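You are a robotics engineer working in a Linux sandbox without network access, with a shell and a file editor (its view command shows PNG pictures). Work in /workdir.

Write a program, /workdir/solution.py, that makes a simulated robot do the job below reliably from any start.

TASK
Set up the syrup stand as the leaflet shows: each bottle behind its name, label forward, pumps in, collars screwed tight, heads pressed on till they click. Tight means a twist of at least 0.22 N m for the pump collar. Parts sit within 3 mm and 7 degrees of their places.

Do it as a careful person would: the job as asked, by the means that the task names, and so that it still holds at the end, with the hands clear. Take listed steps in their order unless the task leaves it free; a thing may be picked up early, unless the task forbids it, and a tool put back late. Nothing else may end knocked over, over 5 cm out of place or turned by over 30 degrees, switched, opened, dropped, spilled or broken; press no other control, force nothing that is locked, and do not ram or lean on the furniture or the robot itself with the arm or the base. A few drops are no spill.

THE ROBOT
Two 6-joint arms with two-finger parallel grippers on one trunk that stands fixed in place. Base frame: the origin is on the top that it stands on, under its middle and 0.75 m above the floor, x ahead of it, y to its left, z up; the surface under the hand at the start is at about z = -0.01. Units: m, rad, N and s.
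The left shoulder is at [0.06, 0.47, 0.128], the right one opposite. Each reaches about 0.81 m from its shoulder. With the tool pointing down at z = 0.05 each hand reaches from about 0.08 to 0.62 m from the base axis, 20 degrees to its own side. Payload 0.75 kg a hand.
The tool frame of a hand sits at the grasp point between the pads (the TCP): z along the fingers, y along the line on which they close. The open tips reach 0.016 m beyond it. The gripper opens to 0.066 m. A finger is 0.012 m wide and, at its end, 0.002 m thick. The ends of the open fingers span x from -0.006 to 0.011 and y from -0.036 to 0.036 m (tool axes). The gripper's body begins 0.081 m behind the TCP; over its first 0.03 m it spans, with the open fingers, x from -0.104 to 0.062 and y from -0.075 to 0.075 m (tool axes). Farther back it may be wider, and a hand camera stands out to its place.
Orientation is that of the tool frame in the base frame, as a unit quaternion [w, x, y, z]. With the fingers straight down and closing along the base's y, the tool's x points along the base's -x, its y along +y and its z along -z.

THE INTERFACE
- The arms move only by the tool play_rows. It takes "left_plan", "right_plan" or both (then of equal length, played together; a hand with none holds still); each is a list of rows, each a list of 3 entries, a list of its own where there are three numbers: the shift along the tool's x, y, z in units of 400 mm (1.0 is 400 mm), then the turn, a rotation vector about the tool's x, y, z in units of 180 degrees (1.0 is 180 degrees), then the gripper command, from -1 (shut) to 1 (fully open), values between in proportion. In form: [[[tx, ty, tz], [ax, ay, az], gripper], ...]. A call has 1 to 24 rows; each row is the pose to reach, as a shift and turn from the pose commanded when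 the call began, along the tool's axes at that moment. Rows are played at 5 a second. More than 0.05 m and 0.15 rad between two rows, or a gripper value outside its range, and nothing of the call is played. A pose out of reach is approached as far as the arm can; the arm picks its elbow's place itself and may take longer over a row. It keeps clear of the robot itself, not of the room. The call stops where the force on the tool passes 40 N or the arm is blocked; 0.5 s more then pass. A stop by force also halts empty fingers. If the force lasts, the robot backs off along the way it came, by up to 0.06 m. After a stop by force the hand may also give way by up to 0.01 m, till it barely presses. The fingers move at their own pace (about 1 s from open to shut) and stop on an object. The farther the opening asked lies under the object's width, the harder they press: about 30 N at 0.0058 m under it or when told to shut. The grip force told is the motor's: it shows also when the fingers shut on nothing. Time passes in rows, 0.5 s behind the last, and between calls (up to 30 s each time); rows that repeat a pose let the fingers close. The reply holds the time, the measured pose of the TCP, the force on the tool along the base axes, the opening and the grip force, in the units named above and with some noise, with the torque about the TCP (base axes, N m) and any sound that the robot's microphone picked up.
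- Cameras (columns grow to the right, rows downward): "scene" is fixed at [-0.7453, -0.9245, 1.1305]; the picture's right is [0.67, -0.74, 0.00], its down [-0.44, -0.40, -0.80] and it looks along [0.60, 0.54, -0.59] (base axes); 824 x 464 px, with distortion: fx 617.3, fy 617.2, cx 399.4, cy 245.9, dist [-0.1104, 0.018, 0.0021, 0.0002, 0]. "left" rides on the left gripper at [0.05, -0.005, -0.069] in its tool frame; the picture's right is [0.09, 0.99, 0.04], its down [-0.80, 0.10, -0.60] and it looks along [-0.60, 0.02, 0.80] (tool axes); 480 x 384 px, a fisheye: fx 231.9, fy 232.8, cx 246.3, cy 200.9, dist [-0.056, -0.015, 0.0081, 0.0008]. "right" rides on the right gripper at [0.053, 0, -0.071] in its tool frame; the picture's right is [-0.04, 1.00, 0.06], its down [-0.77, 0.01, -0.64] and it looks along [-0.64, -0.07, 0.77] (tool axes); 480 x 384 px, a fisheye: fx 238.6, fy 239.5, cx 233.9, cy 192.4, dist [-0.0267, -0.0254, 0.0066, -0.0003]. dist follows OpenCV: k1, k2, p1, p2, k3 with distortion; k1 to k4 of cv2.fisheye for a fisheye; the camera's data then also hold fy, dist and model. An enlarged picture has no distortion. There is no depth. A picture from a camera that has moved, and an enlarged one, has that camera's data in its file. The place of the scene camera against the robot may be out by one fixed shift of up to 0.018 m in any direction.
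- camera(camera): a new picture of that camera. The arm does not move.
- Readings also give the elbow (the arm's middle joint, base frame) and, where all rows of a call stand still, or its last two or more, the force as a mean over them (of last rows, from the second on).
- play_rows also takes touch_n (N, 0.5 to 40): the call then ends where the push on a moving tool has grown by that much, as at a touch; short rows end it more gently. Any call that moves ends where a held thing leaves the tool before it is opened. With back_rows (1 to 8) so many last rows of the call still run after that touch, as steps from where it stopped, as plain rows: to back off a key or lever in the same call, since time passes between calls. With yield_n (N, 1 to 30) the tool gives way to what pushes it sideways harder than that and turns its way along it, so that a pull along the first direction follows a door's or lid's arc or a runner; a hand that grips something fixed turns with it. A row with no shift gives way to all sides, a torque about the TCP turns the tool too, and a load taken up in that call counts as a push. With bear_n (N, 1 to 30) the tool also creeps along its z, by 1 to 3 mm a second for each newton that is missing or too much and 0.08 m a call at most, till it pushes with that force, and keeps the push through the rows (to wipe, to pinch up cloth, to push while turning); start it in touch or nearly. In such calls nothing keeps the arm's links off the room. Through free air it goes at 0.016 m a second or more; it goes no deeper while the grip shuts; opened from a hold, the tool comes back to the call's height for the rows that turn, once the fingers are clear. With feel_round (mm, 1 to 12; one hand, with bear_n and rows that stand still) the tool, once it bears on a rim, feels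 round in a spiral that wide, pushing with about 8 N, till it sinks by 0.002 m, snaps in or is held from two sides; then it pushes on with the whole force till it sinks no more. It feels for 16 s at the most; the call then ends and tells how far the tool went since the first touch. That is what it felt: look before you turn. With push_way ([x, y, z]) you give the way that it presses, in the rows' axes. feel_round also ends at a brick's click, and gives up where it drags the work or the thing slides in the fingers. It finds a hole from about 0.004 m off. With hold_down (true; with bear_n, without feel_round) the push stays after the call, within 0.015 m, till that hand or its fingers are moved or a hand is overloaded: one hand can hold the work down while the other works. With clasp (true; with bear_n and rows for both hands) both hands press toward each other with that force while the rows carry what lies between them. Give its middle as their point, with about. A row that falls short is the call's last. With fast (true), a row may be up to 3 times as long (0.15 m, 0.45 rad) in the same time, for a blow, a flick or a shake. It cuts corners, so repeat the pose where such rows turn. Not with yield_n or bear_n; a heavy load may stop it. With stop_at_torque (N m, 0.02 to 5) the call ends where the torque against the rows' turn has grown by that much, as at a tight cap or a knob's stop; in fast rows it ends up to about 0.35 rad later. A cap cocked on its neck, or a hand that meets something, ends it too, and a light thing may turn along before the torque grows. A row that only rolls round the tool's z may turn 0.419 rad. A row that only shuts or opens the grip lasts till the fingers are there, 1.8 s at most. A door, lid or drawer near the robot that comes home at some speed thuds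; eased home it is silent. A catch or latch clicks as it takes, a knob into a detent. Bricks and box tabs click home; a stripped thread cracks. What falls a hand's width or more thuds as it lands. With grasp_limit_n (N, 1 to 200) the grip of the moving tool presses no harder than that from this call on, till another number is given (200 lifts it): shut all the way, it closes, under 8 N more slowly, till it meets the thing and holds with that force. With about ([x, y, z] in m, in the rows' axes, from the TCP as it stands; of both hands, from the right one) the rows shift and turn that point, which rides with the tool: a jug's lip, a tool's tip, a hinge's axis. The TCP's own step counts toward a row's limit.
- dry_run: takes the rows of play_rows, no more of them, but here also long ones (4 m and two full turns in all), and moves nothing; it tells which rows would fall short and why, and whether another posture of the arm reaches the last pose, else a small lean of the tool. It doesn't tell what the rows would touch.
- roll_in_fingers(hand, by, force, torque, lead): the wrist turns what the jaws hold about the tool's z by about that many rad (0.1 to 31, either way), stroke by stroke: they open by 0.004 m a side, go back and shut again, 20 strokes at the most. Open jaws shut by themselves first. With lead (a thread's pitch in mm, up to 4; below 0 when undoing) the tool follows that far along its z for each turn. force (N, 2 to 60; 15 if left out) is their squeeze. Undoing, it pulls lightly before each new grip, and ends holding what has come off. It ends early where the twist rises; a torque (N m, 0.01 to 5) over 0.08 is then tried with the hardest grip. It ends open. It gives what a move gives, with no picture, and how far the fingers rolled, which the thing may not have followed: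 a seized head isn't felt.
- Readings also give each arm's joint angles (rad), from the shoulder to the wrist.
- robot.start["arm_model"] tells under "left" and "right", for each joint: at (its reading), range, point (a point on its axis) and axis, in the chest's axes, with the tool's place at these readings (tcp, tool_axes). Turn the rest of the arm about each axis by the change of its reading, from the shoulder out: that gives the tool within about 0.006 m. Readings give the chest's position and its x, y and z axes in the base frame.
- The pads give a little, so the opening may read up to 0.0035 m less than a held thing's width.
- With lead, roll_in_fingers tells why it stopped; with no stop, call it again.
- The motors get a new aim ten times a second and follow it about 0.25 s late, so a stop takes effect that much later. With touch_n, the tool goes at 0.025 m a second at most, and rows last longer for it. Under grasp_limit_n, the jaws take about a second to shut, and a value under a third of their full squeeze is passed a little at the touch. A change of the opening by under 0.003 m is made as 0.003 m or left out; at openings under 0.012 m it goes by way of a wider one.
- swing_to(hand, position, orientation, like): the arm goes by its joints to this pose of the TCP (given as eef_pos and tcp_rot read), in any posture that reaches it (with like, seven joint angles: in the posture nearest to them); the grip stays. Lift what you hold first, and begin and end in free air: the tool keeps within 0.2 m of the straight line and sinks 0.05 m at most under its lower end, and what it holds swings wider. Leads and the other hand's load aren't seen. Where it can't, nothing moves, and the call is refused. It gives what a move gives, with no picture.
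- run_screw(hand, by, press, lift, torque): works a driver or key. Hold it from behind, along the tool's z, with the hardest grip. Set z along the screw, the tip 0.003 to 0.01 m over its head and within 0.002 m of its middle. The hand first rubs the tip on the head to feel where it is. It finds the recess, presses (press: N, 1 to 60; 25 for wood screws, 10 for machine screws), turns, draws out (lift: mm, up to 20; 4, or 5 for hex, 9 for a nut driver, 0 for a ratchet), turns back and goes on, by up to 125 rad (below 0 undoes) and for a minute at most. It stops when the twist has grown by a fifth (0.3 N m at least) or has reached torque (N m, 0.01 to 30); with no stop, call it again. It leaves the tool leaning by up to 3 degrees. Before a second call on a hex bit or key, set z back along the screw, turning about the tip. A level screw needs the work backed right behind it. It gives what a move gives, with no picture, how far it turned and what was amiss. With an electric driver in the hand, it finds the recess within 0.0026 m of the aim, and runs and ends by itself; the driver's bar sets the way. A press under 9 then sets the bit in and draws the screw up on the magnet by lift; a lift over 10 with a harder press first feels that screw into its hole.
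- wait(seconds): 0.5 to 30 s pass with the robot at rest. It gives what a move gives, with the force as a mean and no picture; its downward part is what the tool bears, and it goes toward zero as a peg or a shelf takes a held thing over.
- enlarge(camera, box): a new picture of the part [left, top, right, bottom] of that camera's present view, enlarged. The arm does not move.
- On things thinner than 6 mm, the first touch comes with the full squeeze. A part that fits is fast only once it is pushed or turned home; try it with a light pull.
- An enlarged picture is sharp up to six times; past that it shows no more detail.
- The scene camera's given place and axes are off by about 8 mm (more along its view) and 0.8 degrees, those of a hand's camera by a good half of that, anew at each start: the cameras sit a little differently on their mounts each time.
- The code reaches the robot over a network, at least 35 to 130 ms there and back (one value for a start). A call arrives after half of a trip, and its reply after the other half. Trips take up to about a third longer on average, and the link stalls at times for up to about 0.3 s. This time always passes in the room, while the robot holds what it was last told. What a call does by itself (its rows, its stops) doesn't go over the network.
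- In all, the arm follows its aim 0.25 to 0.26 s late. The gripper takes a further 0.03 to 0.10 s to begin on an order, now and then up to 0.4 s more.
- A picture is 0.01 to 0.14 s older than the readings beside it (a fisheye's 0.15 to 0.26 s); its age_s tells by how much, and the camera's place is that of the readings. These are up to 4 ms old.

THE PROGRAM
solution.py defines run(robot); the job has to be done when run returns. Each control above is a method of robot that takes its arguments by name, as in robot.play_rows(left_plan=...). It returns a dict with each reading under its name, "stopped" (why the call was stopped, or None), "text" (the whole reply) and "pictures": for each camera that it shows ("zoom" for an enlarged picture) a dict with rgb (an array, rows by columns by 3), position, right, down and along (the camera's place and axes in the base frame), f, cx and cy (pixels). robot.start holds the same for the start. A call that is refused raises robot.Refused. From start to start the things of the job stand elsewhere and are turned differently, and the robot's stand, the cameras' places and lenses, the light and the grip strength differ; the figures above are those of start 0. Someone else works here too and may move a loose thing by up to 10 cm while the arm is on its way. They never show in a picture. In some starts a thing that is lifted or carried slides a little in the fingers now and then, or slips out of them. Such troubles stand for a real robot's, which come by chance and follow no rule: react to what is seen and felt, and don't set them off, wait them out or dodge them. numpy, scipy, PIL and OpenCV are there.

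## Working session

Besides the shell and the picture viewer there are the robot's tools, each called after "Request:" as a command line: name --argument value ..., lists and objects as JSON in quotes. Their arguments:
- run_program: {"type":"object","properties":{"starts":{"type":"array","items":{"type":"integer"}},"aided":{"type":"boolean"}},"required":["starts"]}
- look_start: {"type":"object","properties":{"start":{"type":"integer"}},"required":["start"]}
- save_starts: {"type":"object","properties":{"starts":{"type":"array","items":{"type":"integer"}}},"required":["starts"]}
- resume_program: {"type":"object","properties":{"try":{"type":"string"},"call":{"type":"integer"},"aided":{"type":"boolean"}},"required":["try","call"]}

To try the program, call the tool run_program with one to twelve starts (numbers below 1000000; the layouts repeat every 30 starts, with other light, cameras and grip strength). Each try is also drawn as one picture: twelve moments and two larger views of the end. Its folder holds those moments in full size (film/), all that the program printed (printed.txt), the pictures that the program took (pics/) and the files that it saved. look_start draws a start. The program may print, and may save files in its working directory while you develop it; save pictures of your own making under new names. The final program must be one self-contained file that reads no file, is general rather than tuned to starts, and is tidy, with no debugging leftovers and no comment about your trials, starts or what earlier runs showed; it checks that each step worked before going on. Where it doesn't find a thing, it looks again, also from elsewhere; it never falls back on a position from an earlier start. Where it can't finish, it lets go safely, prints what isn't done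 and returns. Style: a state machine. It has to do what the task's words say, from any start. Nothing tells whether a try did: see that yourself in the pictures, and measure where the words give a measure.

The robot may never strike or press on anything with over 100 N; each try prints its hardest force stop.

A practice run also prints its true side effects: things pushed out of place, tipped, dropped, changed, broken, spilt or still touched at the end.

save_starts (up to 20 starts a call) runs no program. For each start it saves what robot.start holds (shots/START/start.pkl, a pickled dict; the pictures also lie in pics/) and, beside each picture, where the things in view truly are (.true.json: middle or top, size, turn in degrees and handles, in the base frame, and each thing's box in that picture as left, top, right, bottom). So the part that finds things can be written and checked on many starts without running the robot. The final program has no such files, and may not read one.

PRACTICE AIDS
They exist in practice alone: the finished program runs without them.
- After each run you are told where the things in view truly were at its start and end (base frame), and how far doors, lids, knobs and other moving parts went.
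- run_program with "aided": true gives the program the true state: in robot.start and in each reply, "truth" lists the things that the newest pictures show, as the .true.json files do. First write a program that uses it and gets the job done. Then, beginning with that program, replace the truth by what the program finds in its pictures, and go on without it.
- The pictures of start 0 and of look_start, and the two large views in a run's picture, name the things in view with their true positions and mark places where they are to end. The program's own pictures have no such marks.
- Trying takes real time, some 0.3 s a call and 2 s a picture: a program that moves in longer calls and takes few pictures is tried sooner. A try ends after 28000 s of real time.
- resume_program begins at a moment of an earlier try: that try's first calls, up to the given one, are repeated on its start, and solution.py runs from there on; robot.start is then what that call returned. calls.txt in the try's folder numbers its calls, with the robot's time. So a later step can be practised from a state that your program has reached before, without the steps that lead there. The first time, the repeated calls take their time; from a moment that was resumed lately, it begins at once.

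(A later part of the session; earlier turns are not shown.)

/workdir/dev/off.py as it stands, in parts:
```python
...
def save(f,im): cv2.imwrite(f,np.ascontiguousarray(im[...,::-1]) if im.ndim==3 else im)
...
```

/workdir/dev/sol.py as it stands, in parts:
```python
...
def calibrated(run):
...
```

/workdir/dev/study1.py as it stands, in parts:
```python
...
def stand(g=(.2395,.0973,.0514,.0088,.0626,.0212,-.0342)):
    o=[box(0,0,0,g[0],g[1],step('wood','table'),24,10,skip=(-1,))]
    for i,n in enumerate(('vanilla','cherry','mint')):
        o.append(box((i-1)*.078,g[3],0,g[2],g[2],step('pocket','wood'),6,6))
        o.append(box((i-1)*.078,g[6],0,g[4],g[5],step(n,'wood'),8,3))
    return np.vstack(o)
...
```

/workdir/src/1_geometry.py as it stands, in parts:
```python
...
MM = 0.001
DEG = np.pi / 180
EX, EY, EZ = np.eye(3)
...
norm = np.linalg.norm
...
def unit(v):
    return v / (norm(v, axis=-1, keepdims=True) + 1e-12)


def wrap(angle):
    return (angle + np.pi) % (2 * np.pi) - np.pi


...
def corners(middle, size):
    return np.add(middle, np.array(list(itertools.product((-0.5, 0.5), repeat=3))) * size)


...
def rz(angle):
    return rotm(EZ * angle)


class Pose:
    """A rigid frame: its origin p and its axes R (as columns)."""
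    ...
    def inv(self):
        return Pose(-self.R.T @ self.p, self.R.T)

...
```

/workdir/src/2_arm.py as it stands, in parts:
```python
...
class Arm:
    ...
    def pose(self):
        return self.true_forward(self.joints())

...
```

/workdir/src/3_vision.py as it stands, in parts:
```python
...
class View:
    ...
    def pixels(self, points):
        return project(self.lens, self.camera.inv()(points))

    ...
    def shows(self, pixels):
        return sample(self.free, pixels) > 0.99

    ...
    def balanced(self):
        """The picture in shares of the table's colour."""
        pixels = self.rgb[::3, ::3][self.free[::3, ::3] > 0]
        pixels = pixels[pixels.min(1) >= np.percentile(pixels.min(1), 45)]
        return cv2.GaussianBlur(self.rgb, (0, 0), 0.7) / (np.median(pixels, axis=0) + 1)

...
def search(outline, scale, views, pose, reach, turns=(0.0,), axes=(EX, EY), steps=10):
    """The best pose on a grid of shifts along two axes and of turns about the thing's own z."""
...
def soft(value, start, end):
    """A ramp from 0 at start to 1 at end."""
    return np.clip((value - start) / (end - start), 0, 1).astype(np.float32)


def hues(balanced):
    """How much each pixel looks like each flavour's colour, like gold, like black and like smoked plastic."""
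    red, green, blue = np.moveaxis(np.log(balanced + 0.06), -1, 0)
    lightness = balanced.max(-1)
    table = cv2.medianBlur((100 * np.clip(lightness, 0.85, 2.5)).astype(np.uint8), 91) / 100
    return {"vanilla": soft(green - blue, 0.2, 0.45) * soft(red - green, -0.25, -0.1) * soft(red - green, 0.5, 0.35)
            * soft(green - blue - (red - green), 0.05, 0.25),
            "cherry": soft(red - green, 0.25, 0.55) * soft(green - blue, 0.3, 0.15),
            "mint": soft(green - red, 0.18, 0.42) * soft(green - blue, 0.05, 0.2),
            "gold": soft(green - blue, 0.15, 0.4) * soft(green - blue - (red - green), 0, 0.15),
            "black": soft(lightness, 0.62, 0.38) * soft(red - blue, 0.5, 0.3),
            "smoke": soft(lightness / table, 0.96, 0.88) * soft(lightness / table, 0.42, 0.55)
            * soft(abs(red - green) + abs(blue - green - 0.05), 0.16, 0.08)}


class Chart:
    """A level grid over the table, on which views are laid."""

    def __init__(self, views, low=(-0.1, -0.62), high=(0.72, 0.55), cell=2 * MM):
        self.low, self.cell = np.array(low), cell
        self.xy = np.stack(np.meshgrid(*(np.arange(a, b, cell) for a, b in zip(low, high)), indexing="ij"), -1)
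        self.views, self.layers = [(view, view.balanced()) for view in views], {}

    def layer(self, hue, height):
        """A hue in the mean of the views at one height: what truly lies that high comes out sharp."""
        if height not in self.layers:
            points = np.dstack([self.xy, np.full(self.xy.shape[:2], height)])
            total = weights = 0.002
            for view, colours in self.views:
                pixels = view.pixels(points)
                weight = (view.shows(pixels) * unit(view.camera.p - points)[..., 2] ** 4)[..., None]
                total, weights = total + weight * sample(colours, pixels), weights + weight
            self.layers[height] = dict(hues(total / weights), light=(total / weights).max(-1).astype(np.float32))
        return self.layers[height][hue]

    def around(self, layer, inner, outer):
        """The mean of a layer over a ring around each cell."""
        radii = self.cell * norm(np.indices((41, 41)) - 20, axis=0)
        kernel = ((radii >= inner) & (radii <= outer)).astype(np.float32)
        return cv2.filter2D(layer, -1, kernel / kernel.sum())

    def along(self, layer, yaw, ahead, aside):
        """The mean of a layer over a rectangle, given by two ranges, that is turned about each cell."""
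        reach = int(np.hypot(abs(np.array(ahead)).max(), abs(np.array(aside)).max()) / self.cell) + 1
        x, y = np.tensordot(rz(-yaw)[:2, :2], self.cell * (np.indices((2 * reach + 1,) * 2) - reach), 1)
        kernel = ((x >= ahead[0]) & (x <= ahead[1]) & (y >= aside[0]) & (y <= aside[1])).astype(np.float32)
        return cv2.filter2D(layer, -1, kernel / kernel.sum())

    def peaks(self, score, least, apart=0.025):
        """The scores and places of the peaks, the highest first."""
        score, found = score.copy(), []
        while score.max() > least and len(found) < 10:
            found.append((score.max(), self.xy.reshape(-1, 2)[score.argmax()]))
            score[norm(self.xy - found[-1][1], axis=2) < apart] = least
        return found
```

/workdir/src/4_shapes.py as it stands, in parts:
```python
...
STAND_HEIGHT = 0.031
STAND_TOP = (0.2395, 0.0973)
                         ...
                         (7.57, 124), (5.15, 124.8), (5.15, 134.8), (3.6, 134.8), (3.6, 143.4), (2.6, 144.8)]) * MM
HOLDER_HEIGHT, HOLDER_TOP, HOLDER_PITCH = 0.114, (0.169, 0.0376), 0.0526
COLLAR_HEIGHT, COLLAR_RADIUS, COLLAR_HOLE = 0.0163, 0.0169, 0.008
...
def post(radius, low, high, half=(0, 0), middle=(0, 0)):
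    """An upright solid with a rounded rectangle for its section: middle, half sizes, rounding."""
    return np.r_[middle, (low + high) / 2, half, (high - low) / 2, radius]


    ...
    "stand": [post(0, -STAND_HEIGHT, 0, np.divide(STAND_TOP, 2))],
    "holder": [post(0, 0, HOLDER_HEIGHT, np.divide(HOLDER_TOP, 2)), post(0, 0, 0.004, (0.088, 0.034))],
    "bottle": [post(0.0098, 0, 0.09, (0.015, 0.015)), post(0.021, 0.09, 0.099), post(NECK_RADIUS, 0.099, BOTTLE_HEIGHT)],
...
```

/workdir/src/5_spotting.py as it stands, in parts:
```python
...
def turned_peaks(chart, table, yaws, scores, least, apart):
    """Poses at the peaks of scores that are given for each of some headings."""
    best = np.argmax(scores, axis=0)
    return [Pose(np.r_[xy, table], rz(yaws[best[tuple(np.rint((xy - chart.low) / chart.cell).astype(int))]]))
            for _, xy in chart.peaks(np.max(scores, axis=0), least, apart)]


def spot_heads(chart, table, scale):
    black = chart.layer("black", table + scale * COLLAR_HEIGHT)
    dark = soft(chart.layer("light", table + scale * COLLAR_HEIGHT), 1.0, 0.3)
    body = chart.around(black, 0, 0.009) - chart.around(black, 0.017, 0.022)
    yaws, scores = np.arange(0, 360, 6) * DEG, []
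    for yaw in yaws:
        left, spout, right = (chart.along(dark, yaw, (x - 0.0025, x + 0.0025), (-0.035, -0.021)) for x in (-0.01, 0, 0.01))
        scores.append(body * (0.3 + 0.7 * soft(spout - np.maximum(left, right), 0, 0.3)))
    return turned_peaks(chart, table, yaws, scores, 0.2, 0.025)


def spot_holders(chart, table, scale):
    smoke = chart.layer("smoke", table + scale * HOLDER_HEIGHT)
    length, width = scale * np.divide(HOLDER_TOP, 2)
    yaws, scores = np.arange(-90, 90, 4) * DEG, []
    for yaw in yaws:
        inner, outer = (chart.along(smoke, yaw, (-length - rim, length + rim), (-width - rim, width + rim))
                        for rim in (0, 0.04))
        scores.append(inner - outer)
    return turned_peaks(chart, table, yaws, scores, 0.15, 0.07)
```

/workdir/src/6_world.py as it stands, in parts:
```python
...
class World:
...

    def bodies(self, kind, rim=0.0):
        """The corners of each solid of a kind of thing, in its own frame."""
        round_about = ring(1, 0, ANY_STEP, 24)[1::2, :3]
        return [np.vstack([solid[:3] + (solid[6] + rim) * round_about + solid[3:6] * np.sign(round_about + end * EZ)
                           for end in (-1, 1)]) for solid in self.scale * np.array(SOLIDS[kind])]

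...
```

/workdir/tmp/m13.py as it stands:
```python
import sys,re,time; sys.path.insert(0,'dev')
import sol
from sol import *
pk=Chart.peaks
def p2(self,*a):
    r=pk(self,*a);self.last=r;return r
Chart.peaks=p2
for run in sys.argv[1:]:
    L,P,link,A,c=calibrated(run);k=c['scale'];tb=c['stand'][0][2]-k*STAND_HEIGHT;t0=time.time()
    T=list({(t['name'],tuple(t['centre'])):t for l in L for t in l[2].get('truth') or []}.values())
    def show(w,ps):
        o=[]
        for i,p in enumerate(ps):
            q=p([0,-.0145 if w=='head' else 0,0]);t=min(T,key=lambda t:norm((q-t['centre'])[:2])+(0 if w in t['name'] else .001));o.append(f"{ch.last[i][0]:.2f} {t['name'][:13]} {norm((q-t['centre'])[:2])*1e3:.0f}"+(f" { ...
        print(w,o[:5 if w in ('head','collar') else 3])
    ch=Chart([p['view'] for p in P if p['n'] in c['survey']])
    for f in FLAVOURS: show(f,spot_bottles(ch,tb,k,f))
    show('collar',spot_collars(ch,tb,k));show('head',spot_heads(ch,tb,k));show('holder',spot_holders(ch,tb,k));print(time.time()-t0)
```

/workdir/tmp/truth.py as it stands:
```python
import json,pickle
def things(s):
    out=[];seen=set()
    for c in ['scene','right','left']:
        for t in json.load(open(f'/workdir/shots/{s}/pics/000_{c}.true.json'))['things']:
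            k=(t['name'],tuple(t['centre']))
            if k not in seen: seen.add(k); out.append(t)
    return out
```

View /workdir/tmp/a.png

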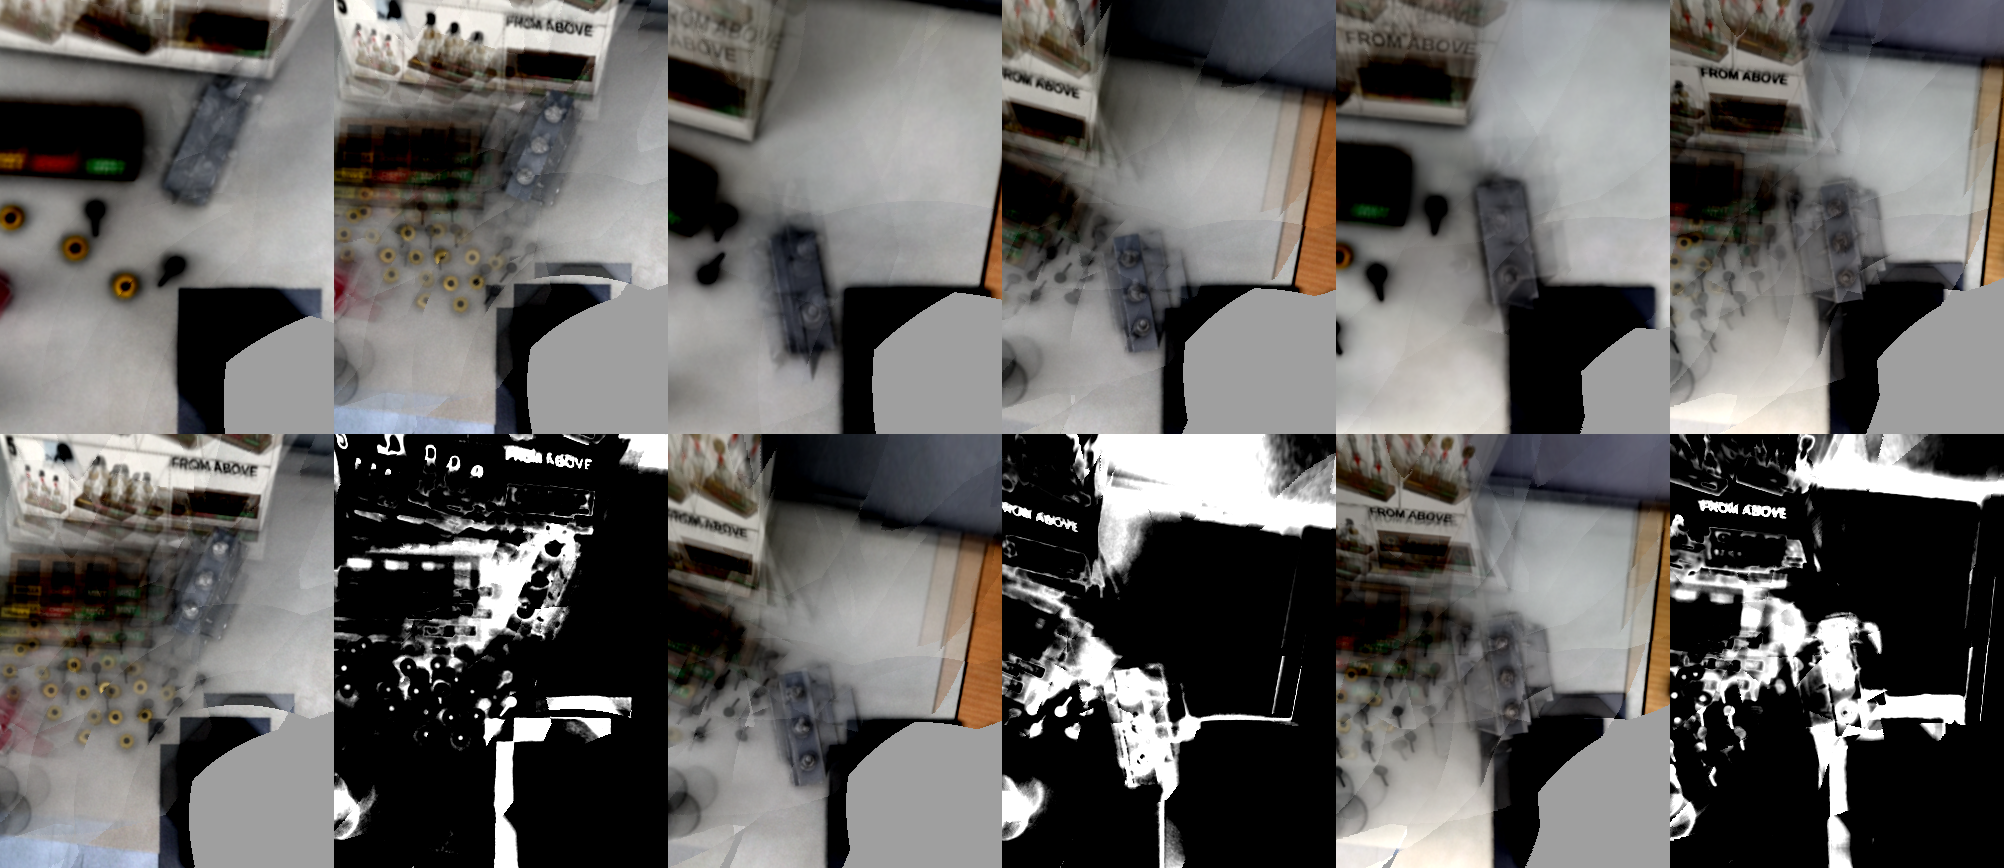

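```bash
cd /workdir && python3 - <<'EOF'
p='src/5_spotting.py';s=open(p).read()
a=s.index('def spot_holders')
s=s[:a]+'''def spot_holders(chart, table, scale):
    smoke = chart.layer("smoke", table + scale * COLLAR_HEIGHT)
    length, width = scale * np.divide(HOLDER_FOOT, 2)
    yaws, scores = np.arange(-90, 90, 4) * DEG, []
    for yaw in yaws:
        halves = [chart.along(smoke, yaw, ahead, (-0.8 * width, 0.8 * width)) for ahead in ((-length, 0), (0, length))]
        sides = [chart.along(smoke, yaw, (-length, length), sorted(way * width * np.array([1.3, 2]))) for way in (-1, 1)]
        ends = chart.along(smoke, yaw, (-1.5 * length, 1.5 * length), (-width, width))
        scores.append(np.minimum(*halves) - np.maximum(*sides) - 0.3 * ends)
    return turned_peaks(chart, table, yaws, scores, 0.1, 0.07)


'''
open(p,'w').write(s)
p='src/4_shapes.py';s=open(p).read()
s=s.replace("HOLDER_HEIGHT, HOLDER_TOP, HOLDER_PITCH = 0.114, (0.169, 0.0376), 0.0526","HOLDER_HEIGHT, HOLDER_TOP, HOLDER_FOOT, HOLDER_PITCH = 0.114, (0.169, 0.0376), (0.176, 0.068), 0.0526")
s=s.replace("post(0, 0, 0.004, (0.088, 0.034))","post(0, 0, 0.004, np.divide(HOLDER_FOOT, 2))")
open(p,'w').write(s)
p='src/3_vision.py';s=open(p).read()
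s=s.replace("np.clip(lightness, 0.85, 2.5)","np.clip(lightness, 0.95, 2.5)").replace("soft(lightness / table, 0.96, 0.88)","soft(lightness / table, 0.97, 0.89)")
open(p,'w').write(s)
EOF
python3 tmp/m13.py runs/012_* runs/011_start4 runs/011_start28| grep -A1 ^holder
```

```text
holder ['0.71 syrup stand 88 -178d', '0.68 syrup stand 96 -178d', '0.55 copper ground 357 104d']
5.585988521575928
--
holder ['0.68 pump collar 290 74d', '0.49 timer knob 159 128d', '0.44 timer knob 403 124d']
5.722174167633057
--
holder ['0.63 syrup pump 401 111d', '0.63 syrup stand 95 -177d', '0.59 syrup stand 85 175d']
5.938497066497803
--
holder ['0.69 timer knob 354 136d', '0.63 syrup stand l 296 14d', '0.55 syrup stand 95 -174d']
5.919723033905029
--
holder ['0.71 syrup pump 342 -55d', '0.62 syrup pump 300 -55d', '0.60 timer knob 170 19d']
5.670239448547363
--
holder ['0.69 copper ground 191 -12d', '0.66 cherry syrup  317 30d', '0.59 copper ground 305 -12d']
5.935359954833984
```

```bash
cd /workdir && cat > dev/layouts.py <<'EOF'
"""All true things of each layout, gathered from shots and aided runs -> dev/layouts.pkl"""
import sys,glob,pickle,re; sys.path[:0]=['/workdir/tmp']
import numpy as np
from truth import things
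D={}
def add(n,t):
    l=D.setdefault(n%30,[])
    if not any(u['name']==t['name'] and (t['name'] not in('syrup pump','pump collar','pump head') or np.hypot(*np.subtract(u['centre'],t['centre'])[:2])<.02) for u in l): l.append(t)
for n in range(30):
    for t in things(n): add(n,t)
for f in sorted(glob.glob('/workdir/runs/*/log.pkl')):
    n=int(re.search(r'start(\d+)',f)[1])
    if n<30 and int(f.split('/')[3][:3])<=int(sys.argv[1]):
        for l in pickle.load(open(f,'rb'))[:115]:
            for t in l[2].get('truth') or []: add(n,t)
pickle.dump(D,open('/workdir/dev/layouts.pkl','wb'))
for n in range(30):
    g=lambda w:[t for t in D[n] if t['name']==w]
    o=[n,[len(g(w)) for w in('syrup stand','syrup pump','pump collar','pump head')],sum('bottle' in t['name'] for t in D[n])]
    if g('syrup stand'):
        s=g('syrup stand')[0];a=np.radians(s['yaw']);R=np.array([[np.cos(a),np.sin(a)],[-np.sin(a),np.cos(a)]]);o+=[s['centre'][:2],s['yaw']]
        for w in('pump holder','syrup stand leaflet'):
            for t in g(w): o+=[w[-7:],t['centre'][:2],(R@np.subtract(t['centre'],s['centre'])[:2]).round(2).tolist(),t['yaw']]
    else: o+=[t['centre'] for t in g('pump holder')]
    print(*o)
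EOF
python3 dev/layouts.py 12
```

```text
0 [1, 3, 3, 3] 3 [0.357, -0.042] -102.0  holder [0.376, -0.348] [0.3, 0.08] -35.0 leaflet [0.562, -0.066] [-0.02, 0.21] -100.0
1 [1, 3, 3, 3] 3 [0.325, -0.084] -96.0  holder [0.235, -0.358] [0.28, -0.06] 8.0 leaflet [0.527, -0.099] [-0.01, 0.2] -95.0
2 [1, 3, 3, 3] 3 [0.298, -0.052] -94.0  holder [0.292, -0.267] [0.21, 0.01] -22.0 leaflet [0.52, -0.068] [0.0, 0.22] -94.0
3 [1, 3, 3, 3] 3 [0.392, -0.023] -98.0  holder [0.33, -0.314] [0.3, -0.02] -16.0 leaflet [0.566, -0.135] [0.09, 0.19] -96.0
4 [1, 3, 3, 3] 3 [0.399, -0.071] -92.0  holder [0.411, -0.395] [0.32, 0.02] 4.0 leaflet [0.614, -0.077] [-0.0, 0.22] -93.0
5 [1, 3, 3, 3] 3 [0.295, -0.065] -105.0  holder [0.076, -0.312] [0.3, -0.15] -18.0 leaflet [0.48, -0.101] [-0.01, 0.19] -112.0
6 [1, 3, 3, 3] 3 [0.392, -0.011] -83.0  holder [0.255, -0.27] [0.24, -0.17] -5.0 leaflet [0.589, -0.097] [0.11, 0.19] -96.0
7 [1, 3, 3, 3] 3 [0.336, -0.037] -112.0  holder [0.161, -0.297] [0.31, -0.06] 11.0 leaflet [0.532, -0.042] [-0.07, 0.18] -104.0
8 [0, 3, 3, 3] 3 [0.365, -0.395, 0.055]
9 [1, 3, 3, 3] 3 [0.375, -0.072] -94.0  holder [0.319, -0.388] [0.32, -0.03] -35.0 leaflet [0.573, -0.134] [0.05, 0.2] -90.0
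10 [1, 3, 3, 3] 3 [0.296, -0.055] -109.0  holder [0.061, -0.276] [0.29, -0.15] -7.0 leaflet [0.511, -0.002] [-0.12, 0.19] -109.0
11 [0, 3, 3, 3] 3
12 [1, 3, 3, 3] 3 [0.383, -0.18] -93.0  holder [0.382, -0.402] [0.22, 0.01] -24.0 leaflet [0.6, -0.302] [0.11, 0.22] -97.0
13 [1, 3, 3, 3] 3 [0.398, 0.062] -84.0  holder [0.358, -0.203] [0.26, -0.07] 6.0 leaflet [0.584, 0.088] [-0.01, 0.19] -91.0
14 [1, 3, 3, 3] 3 [0.393, -0.078] -98.0  holder [0.343, -0.35] [0.28, -0.01] 18.0 leaflet [0.581, -0.067] [-0.04, 0.18] -99.0
15 [1, 3, 3, 3] 3 [0.396, 0.04] -86.0  holder [0.267, -0.236] [0.27, -0.15] 18.0 leaflet [0.609, -0.015] [0.07, 0.21] -82.0
16 [1, 3, 3, 3] 3 [0.417, 0.025] -91.0  holder [0.394, -0.275] [0.3, -0.02] -17.0 leaflet [0.607, 0.166] [-0.14, 0.19] -89.0
17 [1, 3, 3, 3] 3 [0.398, -0.004] -90.0  holder [0.427, -0.315] [0.31, 0.03] -4.0 leaflet [0.576, 0.029] [-0.03, 0.18] -91.0
18 [1, 3, 3, 3] 3 [0.419, -0.135] -79.0  holder [0.537, -0.437] [0.32, 0.06] -9.0 leaflet [0.61, -0.111] [0.01, 0.19] -79.0
19 [1, 3, 3, 3] 3 [0.411, -0.016] -94.0  holder [0.41, -0.266] [0.25, 0.02] -21.0 leaflet [0.624, -0.014] [-0.02, 0.21] -89.0
20 [1, 3, 3, 3] 3 [0.249, -0.033] -96.0  holder [0.197, -0.328] [0.3, -0.02] -27.0 leaflet [0.485, 0.067] [-0.12, 0.22] -102.0
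21 [1, 3, 3, 3] 3 [0.396, -0.092] -89.0  holder [0.294, -0.375] [0.28, -0.11] 28.0 leaflet [0.57, -0.164] [0.08, 0.17] -89.0
22 [1, 3, 3, 3] 3 [0.373, -0.092] -94.0  holder [0.293, -0.373] [0.29, -0.06] -24.0 leaflet [0.591, -0.085] [-0.02, 0.22] -93.0
23 [1, 3, 3, 3] 3 [0.366, -0.087] -97.0  holder [0.303, -0.39] [0.31, -0.03] -15.0 leaflet [0.531, -0.137] [0.03, 0.17] -99.0
24 [0, 3, 3, 3] 3 [0.334, -0.368, 0.05]
25 [1, 3, 3, 3] 3 [0.291, -0.056] -97.0  holder [0.187, -0.295] [0.25, -0.07] -9.0 leaflet [0.493, -0.028] [-0.05, 0.2] -94.0
26 [1, 3, 3, 3] 3 [0.357, -0.066] -90.0  holder [0.273, -0.33] [0.26, -0.08] -5.0 leaflet [0.539, -0.159] [0.09, 0.18] -94.0
27 [1, 3, 3, 3] 3 [0.426, -0.144] -83.0  holder [0.376, -0.464] [0.31, -0.09] 3.0 leaflet [0.633, -0.192] [0.07, 0.2] -87.0
28 [1, 3, 3, 3] 3 [0.442, -0.158] -85.0  holder [0.401, -0.437] [0.27, -0.07] 10.0 leaflet [0.642, -0.131] [-0.01, 0.2] -81.0
29 [1, 3, 3, 3] 3 [0.377, -0.067] -93.0  holder [0.341, -0.351] [0.29, -0.02] -15.0 leaflet [0.561, -0.116] [0.04, 0.19] -89.0
```

```bash
cd /workdir && python3 - <<'EOF'
p='src/3_vision.py';s=open(p).read()
s=s.replace('''        self.views, self.layers = [(view, view.balanced()) for view in views], {}
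''','''        self.views, self.layers = [(view, view.balanced()) for view in views], {}
        self.likely = np.ones(self.xy.shape[:2])
''').replace("score, found = score.copy(), []","score, found = score * self.likely, []")
open(p,'w').write(s)
p='src/6_world.py';s=open(p).read()
s=s.replace('''    def bodies(self, kind''','''    def chart(self, views):
        """A chart on which things are sought first before the leaflet, and never on the robot or the stand."""
        chart = Chart(views)
        ahead, aside = np.moveaxis(chart.xy, -1, 0)
        x, y, _ = np.moveaxis(self.stand.pose.inv()(np.dstack([ahead, aside, 0 * ahead])), -1, 0)
        chart.likely[(y > 0.05 + 0.25 * abs(x)) | (ahead < 0)] = 0.4
        chart.likely[(abs(x) < STAND_TOP[0] / 2) & (abs(y) < STAND_TOP[1] / 2)] = 0
        chart.likely[(ahead < 0.17) & (abs(aside) > 0.36) | (np.hypot(ahead, aside) < 0.06)] = 0
        return chart

    def bodies(self, kind''')
open(p,'w').write(s)
EOF
sed -i "s/ch=Chart(/w=World();w.stand=Thing('stand',Pose(*c['stand']));ch=w.chart(/" tmp/m13.py; python3 tmp/m13.py runs/012_* runs/011_start4 runs/011_start28| grep  '^holder\|^head'
```

```text
head ['0.94 pump head 1 -6d', '0.93 pump head 3 -4d', '0.74 pump head 2 0d', '0.54 timer knob 2 -126d', '0.51 pump head 66 -66d']
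holder ['0.45 vanilla syrup 135 35d', '0.40 syrup stand 105 174d', '0.35 pump head 93 150d']
head ['0.94 pump head 6 -1d', '0.93 pump head 9 -4d', '0.92 pump head 2 -4d', '0.48 copper ground 63 149d', '0.41 timer knob 15 -126d']
holder ['0.49 timer knob 159 128d', '0.29 pump head 68 15d', '0.29 bean hopper 61 121d']
head ['0.95 pump head 1 -4d', '0.95 pump head 1 -5d', '0.94 pump head 2 -10d', '0.60 pump head 59 -94d', '0.46 timer knob 16 143d']
holder ['0.42 syrup stand 120 163d', '0.41 syrup stand 94 -177d', '0.39 vanilla syrup 90 2d']
head ['0.91 pump head 2 -2d', '0.90 pump head 7 0d', '0.61 timer knob 20 156d', '0.59 pump head 5 -5d', '0.47 pump head 57 -65d']
holder ['0.47 syrup stand 114 -166d', '0.45 timer knob 188 140d', '0.43 pump head 84 157d']
head ['0.95 pump head 1 -4d', '0.93 pump head 3 -2d', '0.93 pump head 3 1d', '0.59 timer knob 7 -113d', '0.56 pump head 81 -77d']
holder ['0.39 pump head 28 135d', '0.32 pump collar 39 -152d', '0.31 pump holder 203 -46d']
head ['0.90 pump head 7 -7d', '0.87 pump head 5 -4d', '0.82 pump head 9 -7d', '0.66 timer knob 6 -132d', '0.52 pump head 67 -55d']
holder ['0.50 mint syrup bo 98 51d', '0.50 coffee grinde 185 -36d', '0.38 pump head 22 -22d']
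```

```bash
cd /workdir && cat > tmp/m15.py <<'EOF'
import sys; sys.path.insert(0,'dev')
from sol import *
import sol
H=sol.hues
sol.hues=lambda b:dict(H(b),rgb=b)
rows=[];D=pickle.load(open('dev/layouts.pkl','rb'))
for run in sys.argv[1:]:
    L,P,link,A,c=calibrated(run);k=c['scale'];tb=c['stand'][0][2]-k*STAND_HEIGHT
    ch=Chart([p['view'] for p in P if p['n'] in c['survey']])
    h=tb+k*COLLAR_HEIGHT;im=ch.layer('rgb',h)
    t=[t for t in D[int(run.split('start')[1])%30] if t['name']=='pump holder'][0]
    q=Pose(t['centre'],rz(t['yaw']*DEG)).inv()(np.dstack([ch.xy,0*ch.xy[...,0]]))
    m=(abs(q[...,0])<.08)&(abs(q[...,1])<.025);m2=(abs(q[...,0])<.08)&(abs(abs(q[...,1])-.06)<.01)
    print(np.median(im[m],0),np.median(im[m2],0))
    lg=np.log(im+.06)
    o=[(np.clip((im-.5)/.8,0,1)*255).astype(np.uint8)[::-1,::-1],(np.dstack([ch.layer('smoke',h)]*3)*255).astype(np.uint8)[::-1,::-1],(np.clip((lg-lg.mean(-1,keepdims=True))*8+.5,0,1)*255).astype(np.uint8)[::-1,::-1]]
    rows.append(np.hstack(o))
save('tmp/a.png',np.vstack(rows))
EOF
python3 tmp/m15.py runs/012_start12 runs/012_start7 runs/012_start1
```

```text
[0.72 0.74 0.76] [0.86 0.86 0.85]
[0.63 0.64 0.66] [0.87 0.87 0.87]
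[0.7  0.7  0.71] [0.89 0.88 0.88]
```

View /workdir/tmp/a.png

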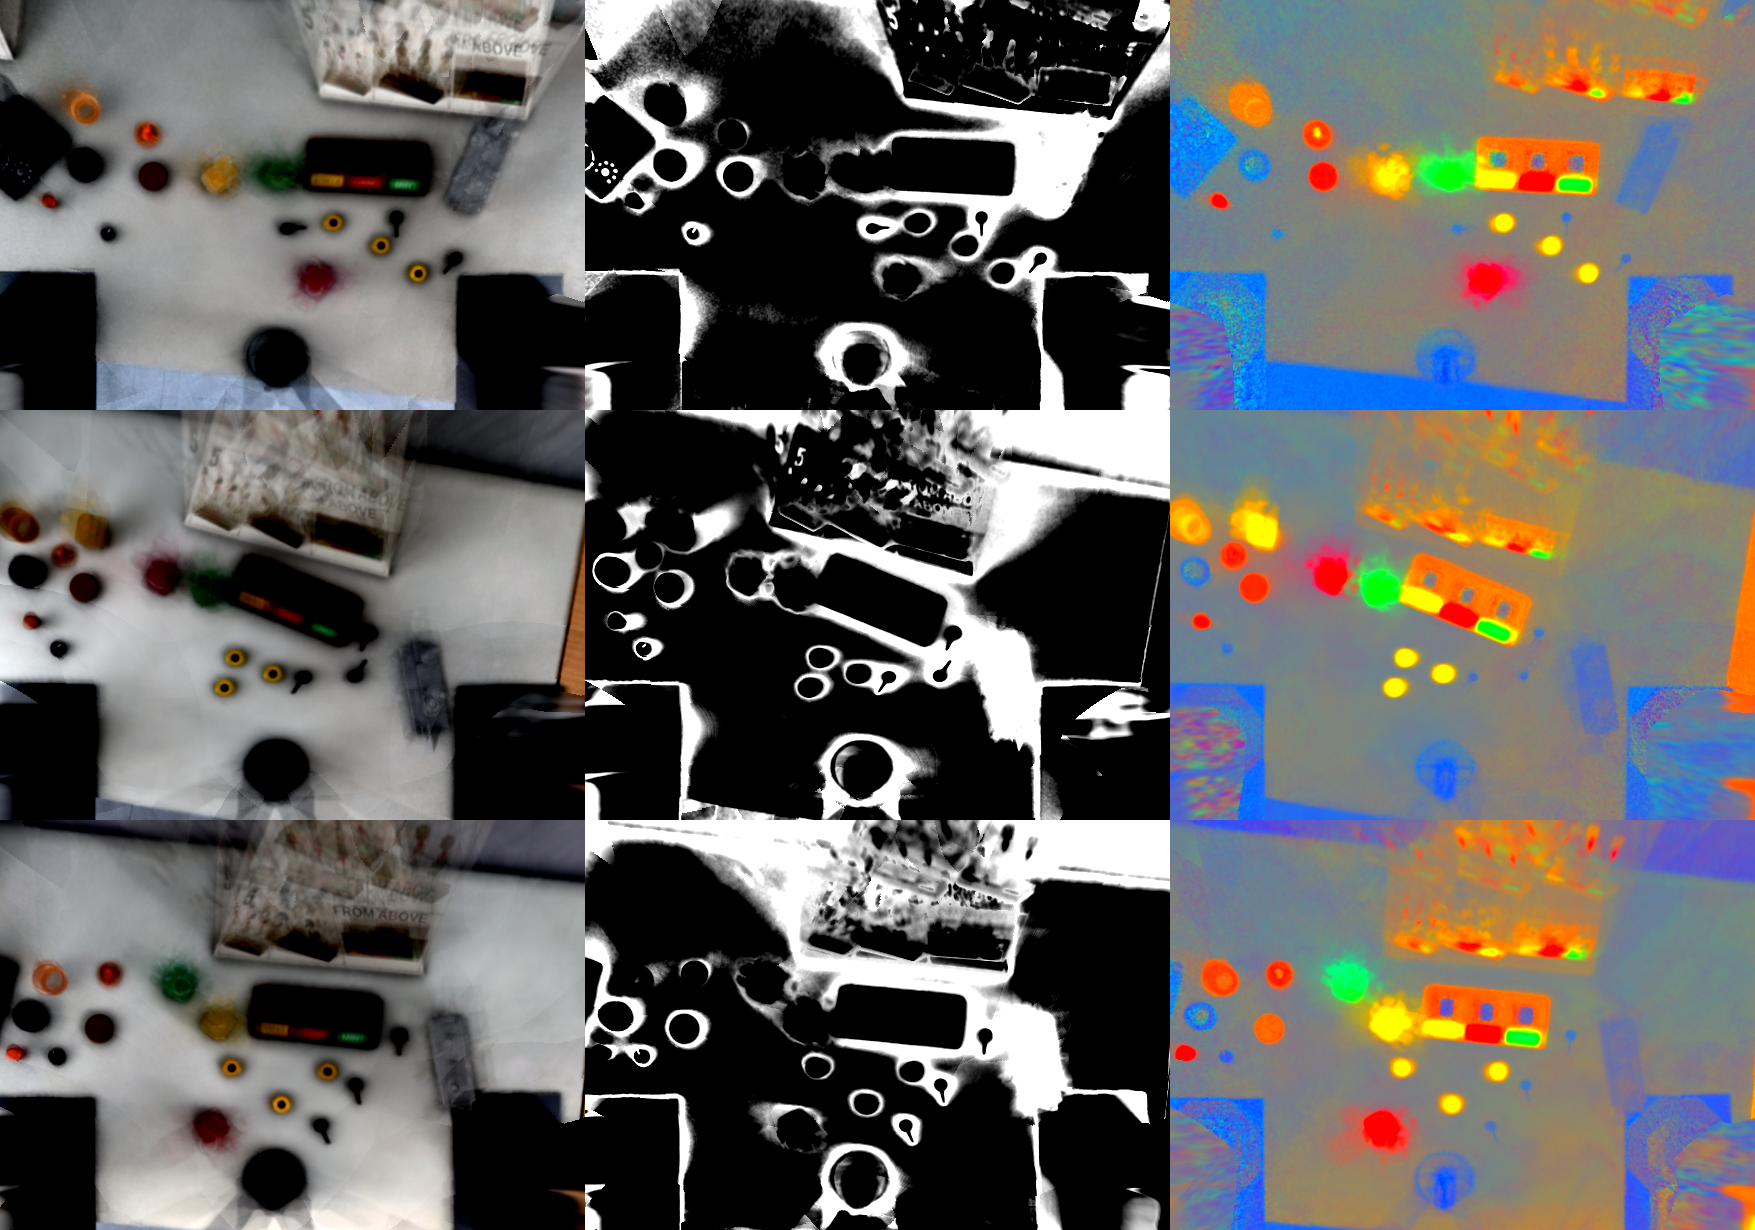

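```bash
cd /workdir && python3 - <<'EOF'
p='src/5_spotting.py';s=open(p).read()
a=s.index('def spot_holders')
s=s[:a]+'''def spot_holders(chart, table, scale):
    """Poses of grey rectangles that are darker and bluer than the table along each side."""
    grey, smoke = (chart.layer(hue, table + scale * COLLAR_HEIGHT) for hue in ("grey", "smoke"))
    length, width = scale * np.divide(HOLDER_FOOT, 2)
    both, inner, outer = np.array([-0.85, 0.85]), np.array([-0.018, -0.004]), np.array([0.004, 0.014])
    yaws, scores = np.arange(-90, 90, 5) * DEG, []
    for yaw in yaws:
        steps = [chart.along(smoke, way, *within) - chart.along(smoke, way, *beyond) for way in (yaw, yaw + np.pi)
                 for within, beyond in ([(length * both, width + strip) for strip in (inner, outer)],
                                        [(length + strip, width * both) for strip in (inner, outer)])]
        plain = soft(chart.along(grey, yaw, length * both, width * both), 0.7, 1)
        scores.append(plain * np.tanh(np.array(steps) / 0.2).mean(0))
    return turned_peaks(chart, table, yaws, scores, 0.15, 0.07)


'''
open(p,'w').write(s)
p='src/3_vision.py';s=open(p).read()
a=s.index('            "smoke": soft(');b=s.index('class Chart')
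s=s[:a]+'''            "grey": soft(lightness, 0.35, 0.5) * soft(abs(red - green) + abs(blue - green - 0.03), 0.16, 0.08),
            "smoke": soft(lightness, 1.3, 0.3) + 0.6 * soft(blue - red, -0.05, 0.15),
            "light": lightness.astype(np.float32)}


'''+s[b:]
s=s.replace('''    table = cv2.medianBlur((100 * np.clip(lightness, 0.95, 2.5)).astype(np.uint8), 91) / 100
''','').replace('dict(hues(total / weights), light=(total / weights).max(-1).astype(np.float32))','hues(total / weights)')
s=s.replace("like gold, like black and like smoked plastic.","like gold, black, grey and smoked plastic.")
open(p,'w').write(s)
EOF
python3 tmp/m13.py runs/012_* runs/011_start4 runs/011_start28| grep -A1 '^holder'
```

```text
holder ['0.45 pump head 64 76d', '0.45 pump holder 14 -23d', '0.39 syrup pump 34 -163d']
7.079538822174072
--
holder ['0.55 pump holder 10 -6d', '0.50 pump collar 64 126d', '0.43 syrup pump 59 47d']
6.570257902145386
--
holder ['0.66 pump holder 1 -6d', '0.52 syrup pump 48 -24d', '0.50 syrup pump 42 105d']
6.776382207870483
--
holder ['0.74 pump holder 8 -6d', '0.56 syrup pump 40 141d', '0.43 vanilla syrup 110 -65d']
6.734033584594727
--
holder ['0.81 pump holder 17 -9d', '0.56 syrup pump 45 100d', '0.51 pump head 65 93d']
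6.395931720733643
--
holder ['0.78 pump holder 11 -5d', '0.57 syrup pump 70 63d', '0.50 pump head 73 98d']
6.902882814407349
```

```bash
cd /workdir && python3 - <<'EOF'
p='src/5_spotting.py';s=open(p).read()
a=s.index('def spot_holders')
s=s[:a]+'''def spot_holders(chart, table, scale):
    """Poses of the holder: a smoky grey bar with the light flanges of three pumps above it."""
    grey, smoke = (chart.layer(hue, table + scale * COLLAR_HEIGHT) for hue in ("grey", "smoke"))
    light = np.log(chart.layer("light", table + scale * HOLDER_HEIGHT + 6 * MM) + 0.06)
    flange = soft(chart.around(light, 0, 0.011) - chart.around(light, 0.014, 0.019), -0.01, 0.15)
    length, width = scale * np.outer(HOLDER_FOOT, (-0.42, 0.42))
    yaws, scores = np.arange(-90, 90, 3) * DEG, []
    for yaw in yaws:
        three = [chart.along(flange, yaw, x + np.array([-2, 2]) * MM, (-2 * MM, 2 * MM))
                 for x in scale * HOLDER_PITCH * np.arange(-1, 2)]
        bar = soft(chart.along(grey, yaw, length, width), 0.75, 0.95) * soft(chart.along(smoke, yaw, length, width), 0.5, 0.8)
        scores.append(bar * np.cbrt(np.prod(three, axis=0)))
    return turned_peaks(chart, table, yaws, scores, 0.1, 0.07)


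'''
s=s.replace("(0.3 + 0.7 * soft(spout - np.maximum(left, right), 0, 0.3))","(0.3 + np.tanh(3 * (spout - np.maximum(left, right))))")
open(p,'w').write(s)
EOF
python3 tmp/m13.py runs/012_* runs/011_start4 runs/011_start28| grep -A2 '^head'
```

```text
head ['1.18 pump head 2 -0d', '1.14 pump head 2 2d', '0.86 pump head 2 0d', '0.59 timer knob 2 -126d', '0.56 pump collar 62 -171d']
holder ['0.60 syrup pump 28 -167d', '0.40 syrup pump 56 -164d', '0.35 pump head 43 141d']
6.616122722625732
--
head ['1.07 pump head 6 -7d', '1.07 pump head 3 2d', '1.06 pump head 7 2d', '0.50 copper ground 63 149d', '0.45 timer knob 15 -126d']
holder ['0.90 syrup pump 7 -159d', '0.66 coffee grinde 151 104d', '0.54 timer knob 197 123d']
6.44922947883606
--
head ['1.19 pump head 3 -4d', '1.17 pump head 2 1d', '1.16 pump head 4 -4d', '0.61 pump head 59 -94d', '0.51 timer knob 16 143d']
holder ['0.99 pump holder 3 0d', '0.51 syrup pump 21 -2d', '0.44 syrup pump 57 -17d']
6.892407417297363
--
head ['1.11 pump head 2 -2d', '1.10 pump head 8 0d', '0.68 timer knob 20 156d', '0.61 pump head 5 -5d', '0.50 syrup stand 79 94d']
holder ['0.54 syrup pump 28 99d', '0.53 pump holder 68 76d', '0.45 pump head 57 55d']
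6.1044769287109375
--
head ['1.19 pump head 2 -4d', '1.14 pump head 2 4d', '1.11 pump head 2 1d', '0.66 timer knob 7 -113d', '0.58 pump head 81 -77d']
holder ['1.00 pump holder 6 -1d', '0.36 pump collar 181 40d', '0.35 syrup pump 55 103d']
6.0518271923065186
--
head ['1.10 pump head 8 -1d', '1.06 pump head 5 -4d', '1.00 pump head 9 -1d', '0.70 timer knob 6 -132d', '0.55 pump head 67 -55d']
holder ['0.94 pump holder 11 -4d', '0.61 syrup pump 44 14d', '0.34 pump head 56 170d']
6.297302007675171
```

```bash
cd /workdir && cat > tmp/m18.py <<'EOF'
import sys; sys.path.insert(0,'dev')
from sol import *
import sol
pk=Chart.peaks
def p2(self,*a):
    r=pk(self,*a);self.last=r;return r
Chart.peaks=p2
H=sol.hues
sol.hues=lambda b:dict(H(b),rgb=b)
rows=[];D=pickle.load(open('dev/layouts.pkl','rb'))
for run in sys.argv[1:]:
    L,P,link,A,c=calibrated(run);k=c['scale'];tb=c['stand'][0][2]-k*STAND_HEIGHT
    t=[t for t in D[int(run.split('start')[1])%30] if t['name']=='pump holder'][0];cen=np.array(t['centre'])
    V=sorted([p['view'] for p in P if p['n'] in c['survey']],key=lambda v:-unit(v.camera.p-cen)[2]*v.shows(v.pixels(corners(cen+.05*EZ,(.1,.03,0)))).mean())[:5]
    o=[]
    for v in V:
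        ch=Chart([v],cen[:2]-.15,cen[:2]+.1501,.001);ps=spot_holders(ch,tb,k)
        print([f"{s:.2f} {norm(p.p[:2]-cen[:2])*1e3:.0f}mm {wrap(p.yaw-t['yaw']*DEG)/DEG:.0f}d" for p,(s,_) in zip(ps[:2],ch.last)],end=' ')
        o.append((np.clip((ch.layer('rgb',tb+k*HOLDER_HEIGHT+.006)-.3)/1.1,0,1)*255).astype(np.uint8)[::-1,::-1])
    rows.append(np.hstack(o));print()
save('tmp/a.png',np.vstack(rows))
EOF
python3 tmp/m18.py runs/012_start12 runs/012_start7 runs/012_start1
```

```text
['1.00 8mm 0d', '0.79 83mm 105d'] ['1.00 77mm -24d', '1.00 6mm -3d'] ['0.42 36mm -27d', '0.18 52mm -9d'] ['0.80 83mm 108d', '0.66 52mm 0d'] ['0.97 92mm 111d', '0.93 59mm 51d'] 
['0.96 113mm 25d', '0.90 26mm -2d'] ['0.99 52mm 7d', '0.78 50mm 49d'] ['0.97 1mm -5d', '0.80 82mm 67d'] ['0.98 53mm -98d', '0.93 79mm 1d'] ['0.92 71mm 52d', '0.58 139mm -101d'] 
['0.94 2mm 1d', '0.78 146mm 19d'] ['0.60 170mm -8d', '0.54 27mm 34d'] ['0.83 117mm 31d', '0.80 30mm 28d'] ['0.74 29mm 1d', '0.71 57mm -86d'] ['0.66 29mm 7d', '0.63 51mm -38d'] 
```

View /workdir/tmp/a.png

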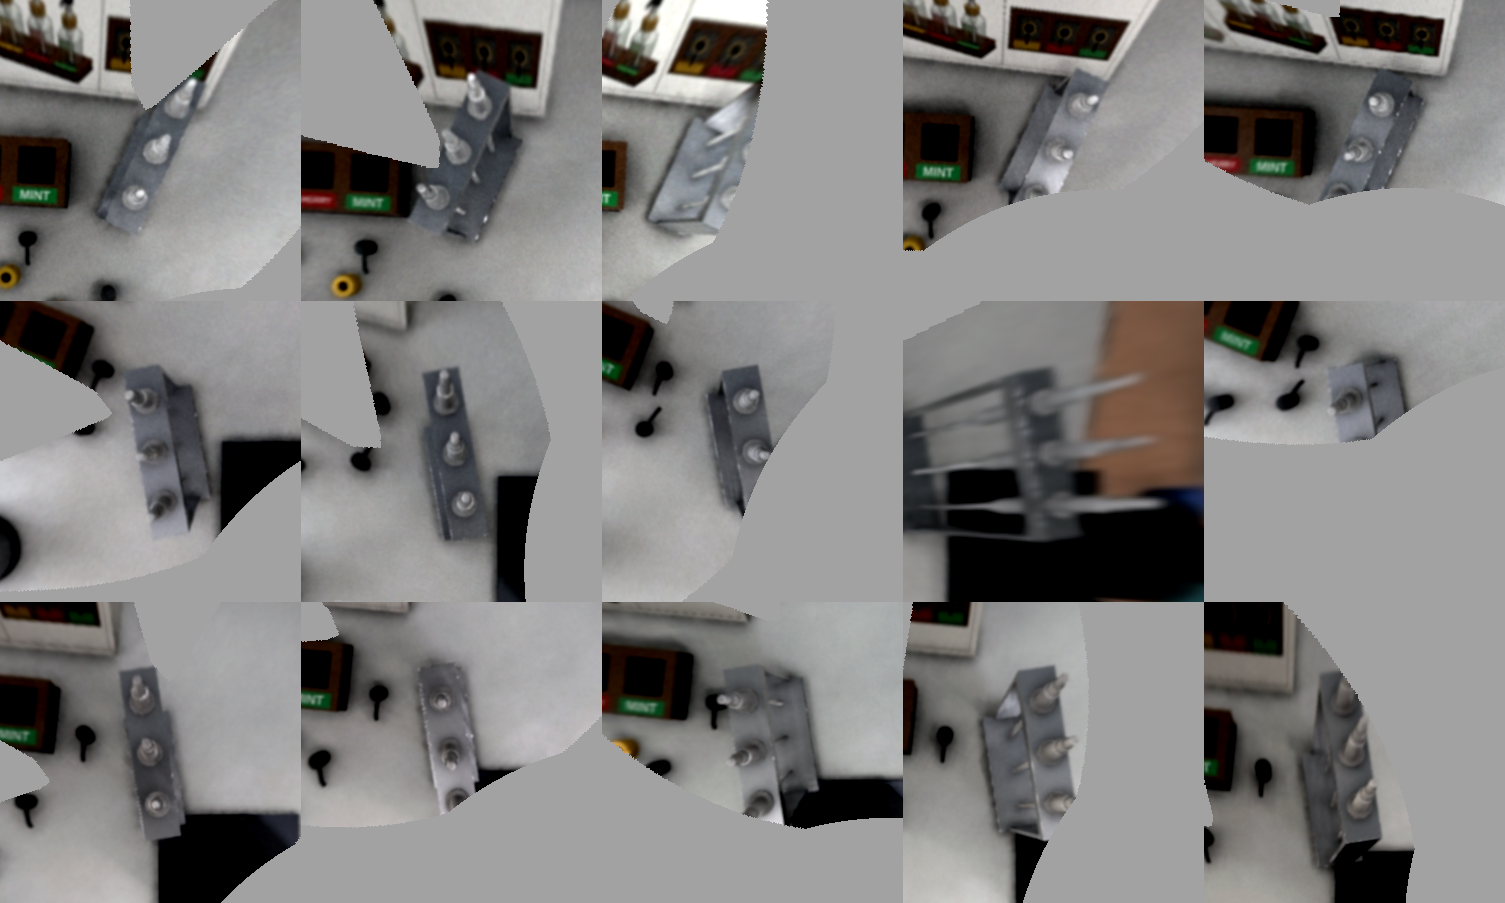

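```bash
cd /workdir && cat > tmp/m18.py <<'EOF'
import sys; sys.path.insert(0,'dev')
from sol import *
import sol
H=sol.hues
sol.hues=lambda b:dict(H(b),rgb=b)
rows=[];D=pickle.load(open('dev/layouts.pkl','rb'))
for run in sys.argv[1:]:
    L,P,link,A,c=calibrated(run);k=c['scale'];tb=c['stand'][0][2]-k*STAND_HEIGHT
    t=[t for t in D[int(run.split('start')[1])%30] if t['name']=='pump holder'][0];cen=np.array(t['centre'])
    V=[p['view'] for p in P if p['n'] in c['survey']]
    ch=Chart(V,cen[:2]-.14,cen[:2]+.1401,.001);o=[]
    for h in (.016,k*HOLDER_HEIGHT+.004):
        lg=np.log(ch.layer('rgb',tb+h)+.06);o.append((np.clip((lg-lg.mean(-1,keepdims=True))*12+.5,0,1)*255).astype(np.uint8)[::-1,::-1])
    def en(b):
        l=cv2.GaussianBlur(np.log(b.mean(-1)+.06),(0,0),.8);e=np.tanh(np.hypot(cv2.Sobel(l,-1,1,0),cv2.Sobel(l,-1,0,1))/.3);return np.dstack([e]*3)
    ch.views=[(v,en(b)) for v,b in ch.views];ch.layers={}
    o.append((np.clip(ch.layer('rgb',tb+k*HOLDER_HEIGHT+.012),0,1)*255).astype(np.uint8)[::-1,::-1])
    rows.append(np.vstack(o))
save('tmp/a.png',np.hstack(rows))
EOF
python3 tmp/m18.py runs/012_* runs/011_start4 runs/011_start28
```

```text
(no output)
```

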